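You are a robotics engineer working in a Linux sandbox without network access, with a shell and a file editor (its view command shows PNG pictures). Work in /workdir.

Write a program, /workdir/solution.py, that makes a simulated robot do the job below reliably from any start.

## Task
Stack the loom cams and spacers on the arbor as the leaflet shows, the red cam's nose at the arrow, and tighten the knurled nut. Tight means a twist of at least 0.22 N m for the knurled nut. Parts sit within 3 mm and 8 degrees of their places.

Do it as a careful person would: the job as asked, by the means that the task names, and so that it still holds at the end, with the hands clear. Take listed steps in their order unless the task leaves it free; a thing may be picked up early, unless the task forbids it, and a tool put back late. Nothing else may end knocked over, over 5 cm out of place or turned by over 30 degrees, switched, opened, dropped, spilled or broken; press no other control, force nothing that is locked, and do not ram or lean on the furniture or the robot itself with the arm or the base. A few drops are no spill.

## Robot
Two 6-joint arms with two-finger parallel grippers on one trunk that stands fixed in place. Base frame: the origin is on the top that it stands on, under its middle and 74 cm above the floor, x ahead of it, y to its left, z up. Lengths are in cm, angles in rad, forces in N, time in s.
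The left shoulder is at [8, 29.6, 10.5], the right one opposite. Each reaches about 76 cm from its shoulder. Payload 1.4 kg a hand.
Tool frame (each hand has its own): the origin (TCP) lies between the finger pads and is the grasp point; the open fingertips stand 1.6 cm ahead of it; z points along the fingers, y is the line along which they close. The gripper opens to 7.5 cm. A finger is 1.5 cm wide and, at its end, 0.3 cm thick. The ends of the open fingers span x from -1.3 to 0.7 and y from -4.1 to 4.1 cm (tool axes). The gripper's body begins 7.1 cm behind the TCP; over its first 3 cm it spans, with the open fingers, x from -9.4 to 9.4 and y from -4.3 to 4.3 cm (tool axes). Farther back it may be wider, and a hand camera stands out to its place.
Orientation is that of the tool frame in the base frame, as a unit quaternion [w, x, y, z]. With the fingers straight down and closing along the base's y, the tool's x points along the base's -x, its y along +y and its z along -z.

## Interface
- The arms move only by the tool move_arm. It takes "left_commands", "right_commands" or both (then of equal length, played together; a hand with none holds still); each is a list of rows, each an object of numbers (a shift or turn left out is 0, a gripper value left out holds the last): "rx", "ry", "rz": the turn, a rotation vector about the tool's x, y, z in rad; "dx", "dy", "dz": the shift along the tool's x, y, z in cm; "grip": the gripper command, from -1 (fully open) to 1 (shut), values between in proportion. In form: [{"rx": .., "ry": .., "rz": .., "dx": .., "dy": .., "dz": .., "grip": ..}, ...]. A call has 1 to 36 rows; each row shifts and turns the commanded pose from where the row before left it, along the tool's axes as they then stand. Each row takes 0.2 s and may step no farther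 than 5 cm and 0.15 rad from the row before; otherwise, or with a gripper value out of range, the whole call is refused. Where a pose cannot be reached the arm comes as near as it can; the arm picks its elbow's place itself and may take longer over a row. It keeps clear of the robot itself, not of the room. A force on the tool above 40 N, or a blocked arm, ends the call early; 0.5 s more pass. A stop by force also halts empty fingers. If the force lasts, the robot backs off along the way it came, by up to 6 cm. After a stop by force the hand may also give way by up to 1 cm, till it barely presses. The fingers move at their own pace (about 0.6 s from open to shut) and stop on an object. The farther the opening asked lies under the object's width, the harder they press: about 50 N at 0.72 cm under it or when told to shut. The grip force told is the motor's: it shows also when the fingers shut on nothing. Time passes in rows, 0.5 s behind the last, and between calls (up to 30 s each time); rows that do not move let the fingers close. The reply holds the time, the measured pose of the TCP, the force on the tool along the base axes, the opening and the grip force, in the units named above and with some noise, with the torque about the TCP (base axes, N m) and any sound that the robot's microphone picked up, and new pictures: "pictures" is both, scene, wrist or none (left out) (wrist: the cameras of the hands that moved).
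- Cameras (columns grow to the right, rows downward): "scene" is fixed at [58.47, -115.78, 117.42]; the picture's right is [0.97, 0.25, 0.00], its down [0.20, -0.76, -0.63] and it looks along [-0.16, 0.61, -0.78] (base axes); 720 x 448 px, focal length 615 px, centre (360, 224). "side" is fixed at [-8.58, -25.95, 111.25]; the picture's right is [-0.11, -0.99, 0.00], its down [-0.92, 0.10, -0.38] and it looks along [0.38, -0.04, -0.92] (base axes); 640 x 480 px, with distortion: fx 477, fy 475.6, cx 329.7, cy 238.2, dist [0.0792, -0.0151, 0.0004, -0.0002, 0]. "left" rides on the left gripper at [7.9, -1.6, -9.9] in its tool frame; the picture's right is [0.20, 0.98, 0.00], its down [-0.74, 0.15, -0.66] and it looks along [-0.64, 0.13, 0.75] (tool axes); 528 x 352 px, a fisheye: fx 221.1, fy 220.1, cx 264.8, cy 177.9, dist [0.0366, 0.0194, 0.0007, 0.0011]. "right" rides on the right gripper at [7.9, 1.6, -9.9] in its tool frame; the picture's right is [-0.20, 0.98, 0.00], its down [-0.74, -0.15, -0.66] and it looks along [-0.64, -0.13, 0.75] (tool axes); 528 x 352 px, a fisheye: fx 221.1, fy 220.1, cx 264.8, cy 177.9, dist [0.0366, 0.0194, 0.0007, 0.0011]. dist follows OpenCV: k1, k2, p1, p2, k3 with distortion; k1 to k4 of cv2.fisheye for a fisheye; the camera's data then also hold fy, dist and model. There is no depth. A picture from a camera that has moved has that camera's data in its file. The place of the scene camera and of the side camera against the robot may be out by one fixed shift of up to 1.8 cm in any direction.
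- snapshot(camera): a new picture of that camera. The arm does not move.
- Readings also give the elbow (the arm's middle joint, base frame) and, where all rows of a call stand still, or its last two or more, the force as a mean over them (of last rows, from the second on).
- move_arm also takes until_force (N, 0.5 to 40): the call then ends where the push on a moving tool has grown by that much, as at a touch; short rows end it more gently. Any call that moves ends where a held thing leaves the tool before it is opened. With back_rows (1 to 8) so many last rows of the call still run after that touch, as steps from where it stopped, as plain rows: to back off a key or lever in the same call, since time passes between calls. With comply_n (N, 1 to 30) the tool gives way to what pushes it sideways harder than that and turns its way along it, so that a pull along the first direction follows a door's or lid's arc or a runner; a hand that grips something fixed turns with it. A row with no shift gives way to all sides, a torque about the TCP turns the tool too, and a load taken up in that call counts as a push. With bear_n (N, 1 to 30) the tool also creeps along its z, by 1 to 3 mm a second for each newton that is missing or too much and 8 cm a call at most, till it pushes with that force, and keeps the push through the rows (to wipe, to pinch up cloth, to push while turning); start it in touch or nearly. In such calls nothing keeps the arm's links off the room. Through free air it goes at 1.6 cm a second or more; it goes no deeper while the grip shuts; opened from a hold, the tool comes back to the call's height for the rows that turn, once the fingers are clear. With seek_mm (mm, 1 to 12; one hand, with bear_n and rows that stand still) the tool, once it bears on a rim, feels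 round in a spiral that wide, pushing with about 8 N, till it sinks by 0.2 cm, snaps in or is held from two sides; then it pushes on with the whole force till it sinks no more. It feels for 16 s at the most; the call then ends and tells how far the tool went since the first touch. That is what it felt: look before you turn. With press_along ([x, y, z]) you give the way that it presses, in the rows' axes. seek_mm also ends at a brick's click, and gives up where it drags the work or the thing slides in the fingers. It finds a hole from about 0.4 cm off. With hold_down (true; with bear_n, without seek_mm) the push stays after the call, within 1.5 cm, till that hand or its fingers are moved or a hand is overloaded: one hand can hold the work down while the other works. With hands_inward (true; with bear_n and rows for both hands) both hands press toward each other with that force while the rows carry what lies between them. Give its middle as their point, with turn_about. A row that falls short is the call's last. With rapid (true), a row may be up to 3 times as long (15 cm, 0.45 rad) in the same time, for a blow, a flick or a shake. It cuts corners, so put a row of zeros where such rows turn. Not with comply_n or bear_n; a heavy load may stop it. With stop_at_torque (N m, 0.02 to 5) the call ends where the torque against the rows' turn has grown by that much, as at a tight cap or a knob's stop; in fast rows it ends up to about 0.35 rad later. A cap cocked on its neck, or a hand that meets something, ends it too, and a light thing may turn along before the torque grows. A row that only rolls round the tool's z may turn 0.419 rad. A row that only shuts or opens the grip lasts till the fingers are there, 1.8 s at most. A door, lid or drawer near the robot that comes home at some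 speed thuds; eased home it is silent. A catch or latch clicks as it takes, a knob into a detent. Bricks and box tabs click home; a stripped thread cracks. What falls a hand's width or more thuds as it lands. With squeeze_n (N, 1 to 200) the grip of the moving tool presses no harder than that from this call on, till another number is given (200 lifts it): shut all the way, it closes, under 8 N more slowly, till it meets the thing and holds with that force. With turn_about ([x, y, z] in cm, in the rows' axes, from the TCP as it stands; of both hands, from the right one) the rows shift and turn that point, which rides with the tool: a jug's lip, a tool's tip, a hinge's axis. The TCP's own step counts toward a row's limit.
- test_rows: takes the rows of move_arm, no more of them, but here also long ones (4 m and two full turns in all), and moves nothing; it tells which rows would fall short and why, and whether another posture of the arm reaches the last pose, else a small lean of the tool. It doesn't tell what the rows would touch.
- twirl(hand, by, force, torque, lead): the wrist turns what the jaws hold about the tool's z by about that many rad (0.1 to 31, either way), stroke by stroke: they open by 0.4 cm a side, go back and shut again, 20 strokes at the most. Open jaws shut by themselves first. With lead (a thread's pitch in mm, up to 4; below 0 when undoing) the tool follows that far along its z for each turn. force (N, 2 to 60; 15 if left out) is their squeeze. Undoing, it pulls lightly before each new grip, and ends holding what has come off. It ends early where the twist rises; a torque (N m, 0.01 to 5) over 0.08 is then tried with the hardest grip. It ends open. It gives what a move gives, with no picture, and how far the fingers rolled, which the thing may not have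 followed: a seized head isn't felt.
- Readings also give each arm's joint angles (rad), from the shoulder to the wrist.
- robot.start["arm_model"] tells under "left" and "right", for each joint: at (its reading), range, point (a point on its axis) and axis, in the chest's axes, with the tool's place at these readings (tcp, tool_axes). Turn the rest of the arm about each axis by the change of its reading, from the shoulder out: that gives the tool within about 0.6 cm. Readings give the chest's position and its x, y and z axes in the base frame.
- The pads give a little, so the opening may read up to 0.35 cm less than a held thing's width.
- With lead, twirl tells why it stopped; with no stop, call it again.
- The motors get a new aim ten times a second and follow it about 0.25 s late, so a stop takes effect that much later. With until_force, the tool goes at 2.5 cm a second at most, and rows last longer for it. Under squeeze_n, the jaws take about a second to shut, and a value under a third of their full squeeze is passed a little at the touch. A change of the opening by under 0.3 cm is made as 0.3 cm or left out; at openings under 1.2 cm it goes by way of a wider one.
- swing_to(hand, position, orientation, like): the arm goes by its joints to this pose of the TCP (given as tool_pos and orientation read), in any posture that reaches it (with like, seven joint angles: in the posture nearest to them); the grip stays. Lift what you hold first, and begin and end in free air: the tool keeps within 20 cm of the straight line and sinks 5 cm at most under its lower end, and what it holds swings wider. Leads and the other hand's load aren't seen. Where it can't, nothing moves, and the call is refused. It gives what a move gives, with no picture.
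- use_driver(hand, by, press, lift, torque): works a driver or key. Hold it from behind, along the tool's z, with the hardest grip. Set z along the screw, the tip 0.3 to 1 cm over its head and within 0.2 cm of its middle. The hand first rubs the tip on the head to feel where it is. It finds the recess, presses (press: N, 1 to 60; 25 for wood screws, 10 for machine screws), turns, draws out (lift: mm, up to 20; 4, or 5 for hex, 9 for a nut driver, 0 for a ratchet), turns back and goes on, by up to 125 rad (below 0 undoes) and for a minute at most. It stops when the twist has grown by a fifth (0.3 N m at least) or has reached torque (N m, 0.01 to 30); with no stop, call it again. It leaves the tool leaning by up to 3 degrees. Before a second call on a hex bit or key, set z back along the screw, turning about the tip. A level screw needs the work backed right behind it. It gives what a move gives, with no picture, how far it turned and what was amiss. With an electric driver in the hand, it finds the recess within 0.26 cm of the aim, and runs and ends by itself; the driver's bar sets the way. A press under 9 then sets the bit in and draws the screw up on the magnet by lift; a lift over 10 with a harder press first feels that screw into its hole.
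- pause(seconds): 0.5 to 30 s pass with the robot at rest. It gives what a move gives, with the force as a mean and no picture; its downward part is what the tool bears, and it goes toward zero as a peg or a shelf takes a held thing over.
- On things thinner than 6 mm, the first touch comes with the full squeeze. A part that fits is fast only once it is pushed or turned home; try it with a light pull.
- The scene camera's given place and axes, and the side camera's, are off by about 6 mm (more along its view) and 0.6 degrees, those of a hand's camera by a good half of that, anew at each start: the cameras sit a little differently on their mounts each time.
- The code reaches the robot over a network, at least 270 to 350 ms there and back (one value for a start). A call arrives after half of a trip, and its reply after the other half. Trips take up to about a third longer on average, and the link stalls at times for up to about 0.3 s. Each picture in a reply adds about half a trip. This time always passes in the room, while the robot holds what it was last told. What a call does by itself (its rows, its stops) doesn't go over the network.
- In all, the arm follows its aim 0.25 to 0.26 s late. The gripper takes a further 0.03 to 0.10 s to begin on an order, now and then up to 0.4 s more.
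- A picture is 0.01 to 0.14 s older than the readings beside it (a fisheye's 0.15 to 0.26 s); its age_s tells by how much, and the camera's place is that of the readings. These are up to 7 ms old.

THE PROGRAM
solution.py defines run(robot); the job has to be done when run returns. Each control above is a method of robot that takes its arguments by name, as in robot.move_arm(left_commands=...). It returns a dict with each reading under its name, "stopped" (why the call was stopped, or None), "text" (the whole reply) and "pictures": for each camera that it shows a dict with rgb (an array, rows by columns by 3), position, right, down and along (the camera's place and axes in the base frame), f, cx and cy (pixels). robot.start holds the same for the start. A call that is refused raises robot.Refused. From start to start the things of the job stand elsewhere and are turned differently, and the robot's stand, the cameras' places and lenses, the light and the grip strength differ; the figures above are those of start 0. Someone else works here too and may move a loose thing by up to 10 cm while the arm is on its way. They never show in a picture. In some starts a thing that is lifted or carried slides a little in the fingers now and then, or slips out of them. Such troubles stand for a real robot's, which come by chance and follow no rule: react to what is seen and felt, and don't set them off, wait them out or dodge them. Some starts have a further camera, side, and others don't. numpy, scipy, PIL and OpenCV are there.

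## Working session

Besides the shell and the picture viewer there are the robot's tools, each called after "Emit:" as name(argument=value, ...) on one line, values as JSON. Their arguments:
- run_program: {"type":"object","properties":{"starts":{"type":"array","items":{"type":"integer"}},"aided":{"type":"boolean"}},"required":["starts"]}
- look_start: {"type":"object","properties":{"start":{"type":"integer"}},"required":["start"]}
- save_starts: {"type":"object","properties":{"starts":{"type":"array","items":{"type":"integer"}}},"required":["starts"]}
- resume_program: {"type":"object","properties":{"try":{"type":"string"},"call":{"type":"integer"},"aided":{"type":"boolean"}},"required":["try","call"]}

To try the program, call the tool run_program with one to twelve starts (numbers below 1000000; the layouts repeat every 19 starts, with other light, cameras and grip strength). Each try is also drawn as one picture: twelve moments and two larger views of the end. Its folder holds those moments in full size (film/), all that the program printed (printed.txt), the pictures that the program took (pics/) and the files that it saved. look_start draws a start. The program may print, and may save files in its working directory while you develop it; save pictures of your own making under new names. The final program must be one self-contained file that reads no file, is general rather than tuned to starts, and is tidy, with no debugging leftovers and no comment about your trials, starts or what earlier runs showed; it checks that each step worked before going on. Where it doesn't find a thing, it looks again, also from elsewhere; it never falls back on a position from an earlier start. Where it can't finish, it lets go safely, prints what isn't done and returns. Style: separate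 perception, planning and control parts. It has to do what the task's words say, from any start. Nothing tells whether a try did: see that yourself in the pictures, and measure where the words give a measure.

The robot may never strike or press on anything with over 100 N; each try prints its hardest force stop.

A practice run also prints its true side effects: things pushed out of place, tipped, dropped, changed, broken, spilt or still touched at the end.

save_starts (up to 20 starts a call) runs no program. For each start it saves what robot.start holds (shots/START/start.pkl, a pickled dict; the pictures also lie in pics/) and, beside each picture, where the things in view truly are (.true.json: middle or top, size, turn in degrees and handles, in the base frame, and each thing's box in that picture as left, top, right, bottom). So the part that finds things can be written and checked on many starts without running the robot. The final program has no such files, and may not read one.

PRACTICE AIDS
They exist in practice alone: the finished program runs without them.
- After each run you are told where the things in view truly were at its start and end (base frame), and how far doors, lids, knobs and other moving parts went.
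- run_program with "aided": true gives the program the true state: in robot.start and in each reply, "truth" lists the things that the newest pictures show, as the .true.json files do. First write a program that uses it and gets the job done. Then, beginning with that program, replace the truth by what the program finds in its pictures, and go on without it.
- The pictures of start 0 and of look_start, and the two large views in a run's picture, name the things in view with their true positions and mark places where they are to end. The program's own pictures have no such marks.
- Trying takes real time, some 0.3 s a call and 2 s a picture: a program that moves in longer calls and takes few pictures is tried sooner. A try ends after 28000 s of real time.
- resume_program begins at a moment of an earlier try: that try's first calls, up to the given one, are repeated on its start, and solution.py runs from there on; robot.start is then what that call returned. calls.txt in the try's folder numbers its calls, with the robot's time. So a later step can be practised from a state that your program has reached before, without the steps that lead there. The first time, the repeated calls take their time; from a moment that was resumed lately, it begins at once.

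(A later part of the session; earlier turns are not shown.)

```bash
cd /workdir; wc -l dev/src/*.py dev/*.py; cat dev/src/a_head.py dev/src/b_see.py
```

```text
   187 dev/src/a_head.py
   367 dev/src/b_see.py
   279 dev/src/c_kin.py
   206 dev/src/d_plan.py
   112 dev/src/e_ctl.py
   330 dev/src/f_job.py
     7 dev/build.py
    32 dev/cal1.py
    16 dev/cal2.py
    31 dev/cal3.py
    21 dev/cal4.py
    27 dev/common.py
    33 dev/e1.py
    22 dev/e2.py
    13 dev/e3.py
    16 dev/e4.py
    19 dev/fing.py
    24 dev/fing2.py
    32 dev/fing3.py
    23 dev/hm.py
     8 dev/obst.py
    45 dev/rec.py
    29 dev/sc.py
    12 dev/show.py
  1481 dev/sol.py
    27 dev/t_arb.py
    20 dev/t_arb2.py
    41 dev/t_ba.py
    18 dev/t_cal.py
    36 dev/t_cal2.py
    26 dev/t_det.py
    26 dev/t_grasp.py
    29 dev/t_kal.py
    11 dev/t_kin.py
    15 dev/t_plate.py
    20 dev/t_play.py
    20 dev/t_ring.py
    93 dev/vis0.py
    27 dev/vw.py
    19 dev/x1.py
    24 dev/x2.py
    28 dev/x3.py
    29 dev/x4.py
    81 dev/xlib.py
  3962 total
"""Stack the loom cams and spacers on the arbor as the leaflet shows and tighten the knurled nut.

The file has three parts.  PERCEPTION finds the base plate, the leaflet and the loose parts by fitting their
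outlines to the pictures.  PLANNING holds the arm kinematics, the obstacles and the choice of grasps and paths.
CONTROL drives the soft arms by feedback and works through the leaflet's steps, checking each of them.

Lengths are in cm and angles in rad.  A pose is a 4 x 4 matrix.  A part's frame lies in its underside, on its
bore's axis, with x towards a cam's nose.  The plate's frame lies on the table, under the arbor, with x along
the arrow.
"""
import copy
import itertools
from dataclasses import astuple, dataclass, field

import cv2
import numpy as np
from scipy.ndimage import gaussian_filter1d, maximum_filter
from scipy.sparse.csgraph import dijkstra
from scipy.spatial import ConvexHull
from scipy.spatial.transform import Rotation

DEG = np.pi / 180
HANDS = ("left", "right")


@dataclass(frozen=True)
class Kind:
    """A sort of part: radius of its round body, height, radius (or half width) of its bore."""
    name: str
    radius: float
    height: float
    bore: float
    is_cam: bool = False


RED, YELLOW, GREEN, BLUE = (Kind(f"{colour} cam", 2.3, 1.2, 0.82, True) for colour in ("red", "yellow", "green", "blue"))
SPACER = Kind("spacer", 1.7, 1.2, 1.05)
COLLAR = Kind("thrust collar", 2.1, 1.0, 1.05)
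NUT = Kind("knurled nut", 1.75, 1.8, 0.5)
KINDS = (RED, YELLOW, GREEN, BLUE, SPACER, COLLAR, NUT)
NOSE_CENTRE, NOSE_RADIUS = 3.53, 1.15

# The leaflet's steps from the bottom up, with each cam's nose counted anticlockwise from the arrow.
STEPS = ((RED, 0), (SPACER, 0), (YELLOW, 90 * DEG), (SPACER, 0), (GREEN, 180 * DEG), (SPACER, 0),
         (BLUE, 270 * DEG), (COLLAR, 0), (NUT, 0))

PLATE_HALF, PLATE_TOP = (8.415, 5.43), 1.4
HUB_TOP, SHANK_HALF, SHANK_TOP, STUD_TOP = 3.0, 0.7, 12.2, 14.0
LEAFLET_HALF, LEAFLET_HEIGHT, LEAFLET_LEAN = (21, 9.65), 26.5, 30 * DEG
FINGERTIP, FULL_OPENING = 1.6, 7.5


class Trouble(Exception):
    """A step did not work out; the message says what was seen or felt."""


# ======================================================================================================================
# Geometry
# ======================================================================================================================

def turn(axis, angle):
    """Rotation matrices about a coordinate axis (0, 1 or 2), for one angle or an array of them."""
    angle = np.asarray(angle, float)
    i, j = (axis + 1) % 3, (axis + 2) % 3
    matrix = np.zeros(angle.shape + (3, 3))
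    matrix[..., axis, axis] = 1
    matrix[..., i, i] = matrix[..., j, j] = np.cos(angle)
    matrix[..., j, i] = np.sin(angle)
    matrix[..., i, j] = -np.sin(angle)
    return matrix


def make_pose(rotation, position):
    rotation = np.asarray(rotation, float)
    pose = np.zeros(rotation.shape[:-2] + (4, 4))
    pose[..., :3, :3], pose[..., :3, 3], pose[..., 3, 3] = rotation, position, 1
    return pose


def flat_pose(x, y, yaw=0.0, z=0.0):
    return make_pose(turn(2, yaw), (x, y, z))


def inverse(pose):
    return np.linalg.inv(pose)


def read_pose(readings, hand):
    w, x, y, z = readings[f"{hand}_orientation"]
    return make_pose(Rotation.from_quat([x, y, z, w]).as_matrix(), readings[f"{hand}_tool_pos"])


def transform(pose, points):
    return np.asarray(points, float) @ np.swapaxes(pose[..., :3, :3], -1, -2) + (
        pose[..., None, :3, 3] if pose.ndim > 2 else pose[:3, 3])


def shifted(pose, offset):
    moved = pose.copy()
    moved[..., :3, 3] += offset
    return moved


def raised(pose, height):
    return shifted(pose, (0, 0, height))


def displaced(pose, twist):
    """The pose shifted by twist[:3] and turned about its own origin by twist[3:], both along the outer axes."""
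    twist = np.asarray(twist, float)
    rotation = Rotation.from_rotvec(twist[..., 3:].reshape(-1, 3)).as_matrix().reshape(twist.shape[:-1] + (3, 3))
    return make_pose(rotation @ pose[..., :3, :3], pose[..., :3, 3] + twist[..., :3])


def twist_between(start, end):
    """The twist for which displaced(start, twist) is end."""
    rotation = Rotation.from_matrix(end[..., :3, :3] @ np.swapaxes(start[..., :3, :3], -1, -2))
    return np.concatenate([end[..., :3, 3] - start[..., :3, 3], rotation.as_rotvec()], -1)


def yaw_of(pose):
    return np.arctan2(pose[..., 1, 0], pose[..., 0, 0])


def tilt_of(pose):
    return np.arccos(np.clip(pose[..., 2, 2], -1, 1))


def wrap(angle):
    return (angle + np.pi) % (2 * np.pi) - np.pi


def length(vectors):
    return np.linalg.norm(vectors, axis=-1)


def gap(a, b):
    """Distance between two poses as seen from above."""
    return length(a[..., :2, 3] - b[..., :2, 3])


def bearing(angle):
    angle = np.asarray(angle, float)
    return np.stack([np.cos(angle), np.sin(angle), 0 * angle], -1)


def arc(radius, z=0.0, centre=(0, 0), start=0.0, end=2 * np.pi, pieces=32):
    return radius * bearing(np.linspace(start, end, pieces + 1)) + (*centre, z)


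def rectangle(left, right, front, back, z=0.0):
    return np.array([(right, front, z), (right, back, z), (left, back, z), (left, front, z), (right, front, z)])


def prism(foot, height):
    return np.vstack([foot, foot + (0, 0, height)])


def rod(start, end, radius):
    """Corner points round a rod with rounded ends."""
    start, axis = np.asarray(start, float), np.subtract(end, start)
    ring = arc(1.04 * radius, pieces=10)
    corners = np.vstack([prism(ring, length(axis)), prism(0.5 * ring - (0, 0, radius), length(axis) + 2 * radius)])
    return start + Rotation.align_vectors([axis], [(0, 0, 1)])[0].apply(corners)


class Solid:
    """The convex hull of some points, as an obstacle or as a thing that hides others."""

    def __init__(self, corners):
        planes = np.unique(ConvexHull(corners).equations.round(6), axis=0)
        self.normals, self.offsets = planes[:, :3].T, planes[:, 3]
        self.low, self.high = np.min(corners, 0), np.max(corners, 0)

    def distance(self, points):
        """Never more than the true distance; negative inside."""
        return (points @ self.normals + self.offsets).max(-1)

    def hides(self, eye, points, margin):
        """Whether the solid, grown by the margin, lies between the eye and each point."""
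        rays, middle = points - eye, (self.low + self.high) / 2 - eye
        slack = middle @ middle - (length(self.high - self.low) / 2 + margin) ** 2
        hidden = (rays @ middle) ** 2 > slack * np.einsum("...i,...i", rays, rays)
        height, rate = eye @ self.normals + self.offsets - margin, rays[hidden] @ self.normals + 1e-9
        shares = -height / rate
        hidden[hidden] = shares.max(-1, where=rate < 0, initial=0) < shares.min(-1, where=rate > 0, initial=1)
        return hidden


# ======================================================================================================================
# PERCEPTION
# ======================================================================================================================

class View:
    """One picture, scaled so that the table is white, with its camera and the solids that hide parts of it."""
    GAMMA = 1.6

    def __init__(self, picture, pose, occluders, focus):
        self.lens, self.pose, self.on_hand = picture, pose, picture.get("model") == "fisheye"
        self.occluders = [solid for solid in occluders if solid.distance(self.eye) > 0.5]
        self.image = picture["rgb"].astype(np.float32)
        around = np.stack(np.meshgrid(*[np.arange(-24, 25, 3.0)] * 2, [0.0]), -1).reshape(-1, 3) + (*focus[:2], 0)
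        table = around[self.sees(around)]
        white = np.median(self.colours(table) if len(table) > 20 else self.image.reshape(-1, 3), 0)
        self.image = (self.image / np.maximum(white, 1).astype(np.float32)) ** self.GAMMA

    @property
    def eye(self):
        return self.pose[:3, 3]

    @staticmethod
    def told_pose(picture):
        axes = np.array([picture["right"], picture["down"], picture["along"]]).T
        return make_pose(Rotation.from_matrix(axes).as_matrix(), picture["position"])

    def project(self, points):
        x, y, z = np.moveaxis((points - self.eye) @ self.pose[:3, :3], -1, 0)
        k = self.lens.get("dist")
        if self.on_hand:
            out = np.hypot(x, y) + 1e-9
            angle = np.arctan2(out, z)
            scale = angle * np.polyval([*k[::-1], 1], angle ** 2) / out
            x, y = x * scale, y * scale
        else:
            x, y = x / np.maximum(z, 1e-3), y / np.maximum(z, 1e-3)
            if k is not None:
                r2 = np.minimum(x * x + y * y, 2)
                scale = np.polyval([k[4], k[1], k[0], 1], r2)
                x, y = (x * scale + 2 * k[2] * x * y + k[3] * (r2 + 2 * x * x),
                        y * scale + 2 * k[3] * x * y + k[2] * (r2 + 2 * y * y))
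        return np.stack([self.lens["f"] * x + self.lens["cx"], self.lens.get("fy", self.lens["f"]) * y + self.lens["cy"]], -1)

    def frames(self, points):
        """Whether points lie inside the picture."""
        pixels, size = self.project(points), np.array(self.image.shape[1::-1])
        inside = ((pixels > 3) & (pixels < size - 4)).all(-1)
        if self.on_hand:
            inside &= length(pixels - size / 2) < size[0] / 2 - 10
        return inside

    def sees(self, points, margin=0.2):
        seen = self.frames(points)
        for solid in self.occluders:
            seen[seen] = ~solid.hides(self.eye, points[seen], margin)
        return seen

    def behind(self, solids):
        """The same view with more things that hide others."""
        view = copy.copy(self)
        view.occluders = self.occluders + [solid for solid in solids if solid.distance(self.eye) > 0.5]
        return view

    def sample(self, pixels, image=None):
        image = self.image if image is None else image
        grid = np.clip(pixels, -9, 9999).astype(np.float32).reshape(len(pixels), -1, 2)
        values = cv2.remap(image, grid, None, cv2.INTER_LINEAR, borderMode=cv2.BORDER_REPLICATE)
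        return values.reshape(pixels.shape[:-1] + image.shape[2:])

    def colours(self, points):
        return self.sample(self.project(points))

    def pixels_per_cm(self, point):
        return self.lens["f"] / length(point - self.eye)


@dataclass
class Outline:
    """Points on a thing's edges.  Going along an edge, the side that has more of the contrast lies to the left."""
    points: np.ndarray
    tangents: np.ndarray
    contrasts: np.ndarray  # weights of red, green and blue; zeros where any change of colour counts
    walls: np.ndarray  # depth of the wall under a point: where it faces the camera, its foot is the edge

    @classmethod
    def along(cls, corners, contrast=(0, 0, 0), wall=0.0, spacing=0.35):
        points, tangents = [], []
        for start, step in zip(np.asarray(corners, float), np.diff(corners, axis=0)):
            count = max(1, int(length(step) / spacing))
            points += [start + step * (i + 1) / (count + 1) for i in range(count)]
            tangents += [step / length(step)] * count
        return cls(np.array(points), np.array(tangents), np.tile(contrast, (len(points), 1)), np.full(len(points), wall))

    def __add__(self, other):
        return Outline(*map(np.concatenate, zip(astuple(self), astuple(other))))

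    def seen_from(self, eye):
        facing = (np.cross(self.tangents, (0, 0, 1)) * (eye - self.points)).sum(1) > 0
        return self.points - np.outer(facing * self.walls, (0, 0, 1))


@dataclass
class Fit:
    """A fitted pose, the share of the outline that is in sight, and the share of that which lies on edges."""
    pose: np.ndarray
    in_sight: float
    support: float
    covariance: np.ndarray


def find_edges(view, points, tangents, contrasts, reach):
    """For each outline point, the best edge across it within so many pixels: its pixel, normal and strength."""
    pixels = view.project(points)
    along = view.project(points + 0.01 * tangents) - pixels
    along /= length(along)[:, None] + 1e-12
    across = along[:, ::-1] * (-1, 1)
    steps = np.arange(-reach - 3, reach + 3.1, 0.5)
    line = pixels[:, None] + steps[:, None] * across[:, None]
    profile = np.mean([view.sample(line + side * along[:, None]) for side in (-1, 0, 1)], 0)
    slope = -2 * gaussian_filter1d(profile, 1.6, axis=1, order=1)
    strength = np.where(contrasts.any(1)[:, None], (slope * contrasts[:, None]).sum(2), length(slope) / 1.7)
    before, here, after = strength[:, :-2], strength[:, 1:-1], strength[:, 2:]
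    steps = steps[1:-1]
    peaks = np.where((here >= before) & (here >= after) & (abs(steps) <= reach + 0.5), here, 0)
    best = np.arange(len(points)), (peaks * np.exp(-0.5 * (steps / reach) ** 2)).argmax(1)
    bend = np.minimum(before[best] - 2 * here[best] + after[best], -1e-6)
    offset = steps[best[1]] + 0.25 * np.clip((before[best] - after[best]) / bend, -2, 2)
    return pixels + offset[:, None] * across, across, peaks[best]


def doubts(*spreads):
    """The covariance of independent errors."""
    return np.diag(np.square(spreads))


def fit_outline(view, outline, guess, doubt, reach=8.0, start=None):
    """Moves an outline onto the picture's edges.  doubt is the guess's covariance, as a twist in its own axes."""
    nudges, prior = np.vstack([np.zeros(6), 1e-4 * np.eye(6)]), np.linalg.inv(doubt)
    twist = np.zeros(6) if start is None else twist_between(np.eye(4), inverse(guess) @ start)
    for width in [*np.geomspace(max(reach, 2.5), 2, 3 + int(reach / 4)), 2]:
        pose = guess @ displaced(np.eye(4), twist)
        local = outline.seen_from(transform(inverse(pose), view.eye))
        points = transform(pose, local)
        seen = view.sees(points)
        edges, across, strength = find_edges(view, points, outline.tangents @ pose[:3, :3].T, outline.contrasts, width)
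        used = seen & (strength > 0.02)
        if used.sum() < 6:
            return Fit(guess, seen.mean(), 0.0, doubt)
        for _ in range(3):
            pixels = view.project(transform(guess @ displaced(np.eye(4), twist + nudges), local[used]))
            misses = ((pixels - edges[used]) * across[used]).sum(-1)
            slopes = (misses[1:] - misses[0]) / 1e-4
            weights = np.minimum(strength[used] / 0.06, 1) / ((width / 3) ** 2 + 2 * misses[0] ** 2)
            information = (slopes * weights) @ slopes.T + prior
            twist -= np.linalg.solve(information, (slopes * weights) @ misses[0] + prior @ twist)
    support = (abs(misses[0]) < 1.0).sum() / seen.sum()
    return Fit(guess @ displaced(np.eye(4), twist), seen.mean(), support, np.linalg.inv(information))


DARK, PALE, TEAL = (-0.33, -0.33, -0.33), (0.6, 0.1, 0.3), (-1.6, 1.3, 0.3)
TINTS = {RED: (1, -0.5, -0.5), YELLOW: (0.5, 0.5, -1), GREEN: (-0.5, 1, -0.5), BLUE: (-0.5, -0.5, 1),
         SPACER: (0.8, 0.2, -1), COLLAR: DARK, NUT: (0, 0, 0)}


def rim(kind, z=0.0, inset=0.0):
    """A part's outer edge, anticlockwise."""
    if not kind.is_cam:
        return arc(kind.radius - inset, z)
    flank = np.arccos((kind.radius - NOSE_RADIUS) / NOSE_CENTRE)
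    back = arc(kind.radius - inset, z, start=flank, end=2 * np.pi - flank, pieces=28)
    return np.vstack([back, arc(NOSE_RADIUS - inset, z, (NOSE_CENTRE, 0), -flank, flank, 10), back[:1]])


def part_outline(kind):
    top, bore, tint = kind.height, kind.bore, TINTS[kind]
    if kind.is_cam:
        return (Outline.along(rim(kind, top, 0.05), tint)
                + Outline.along(rectangle(-bore, bore, -bore, bore, top)[::-1], tint))
    if kind is NUT:
        return Outline.along(rim(kind, top, 0.05)) + Outline.along(arc(bore, top, pieces=20), DARK)
    return Outline.along(rim(kind, top, 0.02), tint, top) + Outline.along(arc(bore, top, pieces=20))


def plate_outline():
    """The plate's edge, label, arrow, flange and bolts."""
    (x, y), z = PLATE_HALF, PLATE_TOP
    arrow = [(4.87, -0.5), (6.18, -0.5), (6.18, -1.41), (7.92, 0), (6.18, 1.41), (6.18, 0.5), (4.87, 0.5), (4.87, -0.5)]
    outline = (Outline.along(rectangle(-x, x, -y, y, z - 0.16), TEAL, spacing=0.5)
               + Outline.along(rectangle(-3.515, 3.515, -5.3, -3.59, z)[:4], PALE)
               + Outline.along([(*corner, z) for corner in arrow], PALE)
               + Outline.along(arc(2.565, 1.92), PALE))
    for bolt in itertools.product((-7, 7), (-4, 4)):
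        outline += Outline.along(arc(0.5, 1.73, bolt, pieces=10), PALE)
    return outline


def arbor_outline():
    """The shank's edges and the top of the stud."""
    outline = Outline.along(arc(0.4, STUD_TOP, pieces=14))
    for corner in itertools.product((-SHANK_HALF, SHANK_HALF), repeat=2):
        outline += Outline.along([(*corner, HUB_TOP + 0.4), (*corner, SHANK_TOP - 0.5)], spacing=0.7)
    return outline


def finger_outline():
    """The edges of the open fingers as a hand's camera sees them, in the tool's frame."""
    edge = np.array([(-4.16, 3.75, -4.0), (-0.52, 3.75, 1.23), (0.7, 3.9, 1.6), (0.8, 4.15, -0.2), (0.95, 4.33, -1.94),
                     (1.27, 5.38, -5.3)])
    return Outline.along(edge[::-1], DARK) + Outline.along(edge * (1, -1, 1), DARK)


OUTLINES = {kind: part_outline(kind) for kind in KINDS}
PLATE_OUTLINE, ARBOR_OUTLINE, FINGER_OUTLINE = plate_outline(), arbor_outline(), finger_outline()


class TopView:
    """A square of a level plane, cut from a picture and seen from straight above."""

    def __init__(self, view, centre, half_size, z, cell):
        self.cell, steps = cell, np.arange(-half_size, half_size, cell)
        self.points = np.stack(np.meshgrid(centre[0] + steps, centre[1] + steps, [z]), -1)[:, :, 0]
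        image = np.where(view.frames(self.points)[..., None], view.colours(self.points), np.float32(1))
        self.hue, saturation, value = cv2.split(cv2.cvtColor(image, cv2.COLOR_RGB2HSV))
        self.saturation, self.brightness = saturation * value / (value + 0.06), image.mean(2)

    def tinted(self, hue, tolerance, saturation):
        """How far each cell has this hue, from 0 to 1."""
        off = abs((self.hue - hue + 180) % 360 - 180)
        return np.clip((tolerance - off) / 6, 0, 1) * np.clip(1.6 * self.saturation / saturation - 0.6, 0, 1)

    def mean_over(self, values, figure, without=None):
        """The mean of the values over a convex figure set down at each cell, leaving out a figure within it."""
        half = int(abs(figure[:, :2]).max() / self.cell) + 2
        kernel = np.zeros((2 * half + 1,) * 2, np.uint8)
        for corners, ink in ((figure, 255), (without, 0)):
            if corners is not None:
                cv2.fillConvexPoly(kernel, np.int32(np.round(16 * (corners[:, :2] / self.cell + half))), ink, shift=4)
        return cv2.filter2D(values, -1, np.float32(kernel) / kernel.sum())

    def ring(self, values, inner, outer):
        return self.mean_over(values, arc(outer), arc(inner) if inner else None)

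    def peaks(self, scores, least, apart):
        """The cells of the local maxima, highest first."""
        tops = np.argwhere((scores >= maximum_filter(scores, int(2 * apart / self.cell) + 1)) & (scores > least))
        return sorted(map(tuple, tops), key=lambda cell: -scores[cell])


def find_plate(view):
    """The best fit of the base plate's outline at the places that are coloured and shaped like it, or None."""
    top = TopView(view, (20, 0), 60, PLATE_TOP, 0.5)
    teal = top.tinted(158, 28, 0.3)
    face = rectangle(-PLATE_HALF[0], PLATE_HALF[0], -PLATE_HALF[1], PLATE_HALF[1])
    yaws = np.arange(0, np.pi, 6 * DEG)
    scores = np.array([top.mean_over(teal, face @ spin.T) - top.mean_over(teal, 1.4 * face @ spin.T, face @ spin.T)
                       for spin in turn(2, yaws)])
    doubt = doubts(1.5, 1.5, 1.0, 0.06, 0.06, 0.15) if view.on_hand else doubts(1.5, 1.5, 1e-3, 1e-4, 1e-4, 0.15)
    fits = []
    for cell in top.peaks(scores.max(0), 0.15, 4)[:3]:
        point, yaw = top.points[cell], yaws[scores[:, cell[0], cell[1]].argmax()]
        fits += [fit_outline(view, PLATE_OUTLINE, flat_pose(*point[:2], yaw + half_turn), doubt,
                             1.2 * view.pixels_per_cm(point)) for half_turn in (0, np.pi)]
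    return max(fits, key=lambda fit: fit.support * fit.in_sight ** 0.5, default=None)


# How dark the leaflet's print is, in squares of 2 cm.
LEAFLET_PRINT = np.array([list(row) for row in """
    011111111100000000000 101112000110001200000 001001000110001200011 056420032010320003200 276760344224542034420
    002430123134444202310 200034000230003400032 001100041000110003100 104300243101430015310 344310234114430023410
    322144100221210122210 101011000100630265561 006500032006763387772 014400033016675387782 244311343111232232231
    """.split()], float)


def find_leaflet(view, guess, search):
    """The leaflet's pose within so many cm and rad of the guess, and how well its print matches there."""
    across, up = (grid.ravel() for grid in np.meshgrid(np.arange(-20, 21, 2.0), np.arange(29.4, 0, -2.0)))
    sheet = np.stack([across, up * np.sin(LEAFLET_LEAN) - LEAFLET_HALF[1], up * np.cos(LEAFLET_LEAN)], -1)
    darkness = -cv2.GaussianBlur(view.image.mean(2) ** (1 / view.GAMMA), (0, 0), 0.6 * view.pixels_per_cm(guess[:3, 3]))
    steps = np.array([2, 2, 4 * DEG])
    for _ in range(3):
        x, y, yaw = np.meshgrid(*[np.arange(-most, most + step / 2, step) for most, step in zip(search, steps)])
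        poses = guess @ make_pose(turn(2, yaw.ravel()), np.c_[x.ravel(), y.ravel(), 0 * x.ravel()])
        points = transform(poses, sheet)
        seen = view.sees(points)
        pair = [np.where(seen, values - (values * seen).sum(1, keepdims=True) / (seen.sum(1, keepdims=True) + 1e-9), 0)
                for values in (view.sample(view.project(points), darkness), LEAFLET_PRINT.ravel())]
        scores = (pair[0] * pair[1]).sum(1) / (length(pair[0]) * length(pair[1]) + 1e-9) * seen.mean(1) ** 0.4
        guess, search, steps = poses[scores.argmax()], steps, steps / 2
    return guess, scores.max()


@dataclass(eq=False)
class Part:
    """A loose part as a camera saw it, with a measure from 0 to 1 of how sure that is."""
    kind: Kind
    pose: np.ndarray
    certainty: float = 1.0
    seen_closely: bool = False

    @property
    def trust(self):
        return self.certainty * (2 if self.seen_closely else 1)

    def discs(self):
        """The middles of its round body and of a cam's nose."""
        return transform(self.pose, [(0, 0, 0), (NOSE_CENTRE * self.kind.is_cam, 0, 0)])[:, :2]

    def overlaps(self, other):
        return length(self.discs()[:, None] - other.discs()).min() < 2.0


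CLOSE_RANGE = 30
HUES = {RED: (-2, 22), YELLOW: (54, 24), GREEN: (137, 17), BLUE: (230, 22), SPACER: (38, 26)}


def likeness(top, kind):
    """How much the cells of a top view look like the middle of such a part."""
    if kind is NUT:
        face, bore = top.ring(top.brightness, 0.9, 1.4), top.ring(top.brightness, 0, 0.3)
        darkest = -maximum_filter(-cv2.blur(top.brightness, (3, 3)), footprint=ring_cells(0.9, 1.3, top.cell))
        return (darkest - bore) / face * np.clip(2 - top.ring(top.saturation, 0.7, 1.5) / 0.16, 0, 1)
    if kind is COLLAR:
        face, table = top.ring(top.brightness, 1.1, 2.1), top.ring(top.brightness, 2.7, 3.4)
        return (1 - face / table) * np.clip(2 - top.ring(top.saturation, 1.1, 2.1) / 0.2, 0, 1)
    tinted = top.tinted(*HUES[kind], 0.5)
    return (top.ring(tinted, 1.15, kind.radius) - top.ring(tinted, kind.radius + 0.6, kind.radius + 1.2)
            - 0.3 * top.ring(tinted, 0, 0.6))


def ring_cells(inner, outer, cell):
    steps = np.arange(-int(outer / cell), int(outer / cell) + 1) * cell
    return (np.hypot(*np.meshgrid(steps, steps)) >= inner) & (np.hypot(*np.meshgrid(steps, steps)) <= outer)


def nose_direction(top, kind, cell):
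    yaws = np.arange(0, 2 * np.pi, 10 * DEG)
    nose = cv2.blur(top.tinted(*HUES[kind], 0.5), (int(1.6 / top.cell) | 1,) * 2)
    columns, rows = np.int32(np.round(NOSE_CENTRE / top.cell * bearing(yaws)[:, :2] + cell[::-1])).clip(0, len(nose) - 1).T
    return yaws[nose[rows, columns].argmax()]


def find_parts(view, centre, half_size, resting_height):
    """The loose parts in a square of the table.  resting_height gives NaN for places where none can lie."""
    top, found = TopView(view, centre, half_size, 1.2, 0.2), []
    doubt = doubts(0.6, 0.6, 0.25, 0.02, 0.02, 0.3) if view.on_hand else doubts(0.6, 0.6, 1e-3, 1e-4, 1e-4, 0.3)
    for kind in KINDS:
        scores, tries = likeness(top, kind), 0
        for cell in top.peaks(scores, 0.15, 1.5):
            ray = top.points[cell] - view.eye
            z = resting_height(top.points[cell])
            middle = view.eye + ray * (z + kind.height - view.eye[2]) / ray[2]
            if np.isnan(z) or -ray[2] < 0.3 * length(ray) or not view.sees(middle[None])[0]:
                continue
            guess = flat_pose(*middle[:2], nose_direction(top, kind, cell) if kind.is_cam else 0, z)
            fit = fit_outline(view, OUTLINES[kind], guess, doubt, 0.6 * view.pixels_per_cm(middle))
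            found.append(Part(kind, fit.pose, min(scores[cell], 1) * fit.support * fit.in_sight ** 0.5,
                              view.on_hand and length(middle - view.eye) < CLOSE_RANGE))
            tries += 1
            if tries == 6:
                break
    kept = []
    for part in sorted(found, key=lambda part: -part.certainty * (1.5 if part.kind.is_cam else 1)):
        if part.certainty > 0.2 and not any(part.overlaps(other) for other in kept):
            kept.append(part)
    return kept
```

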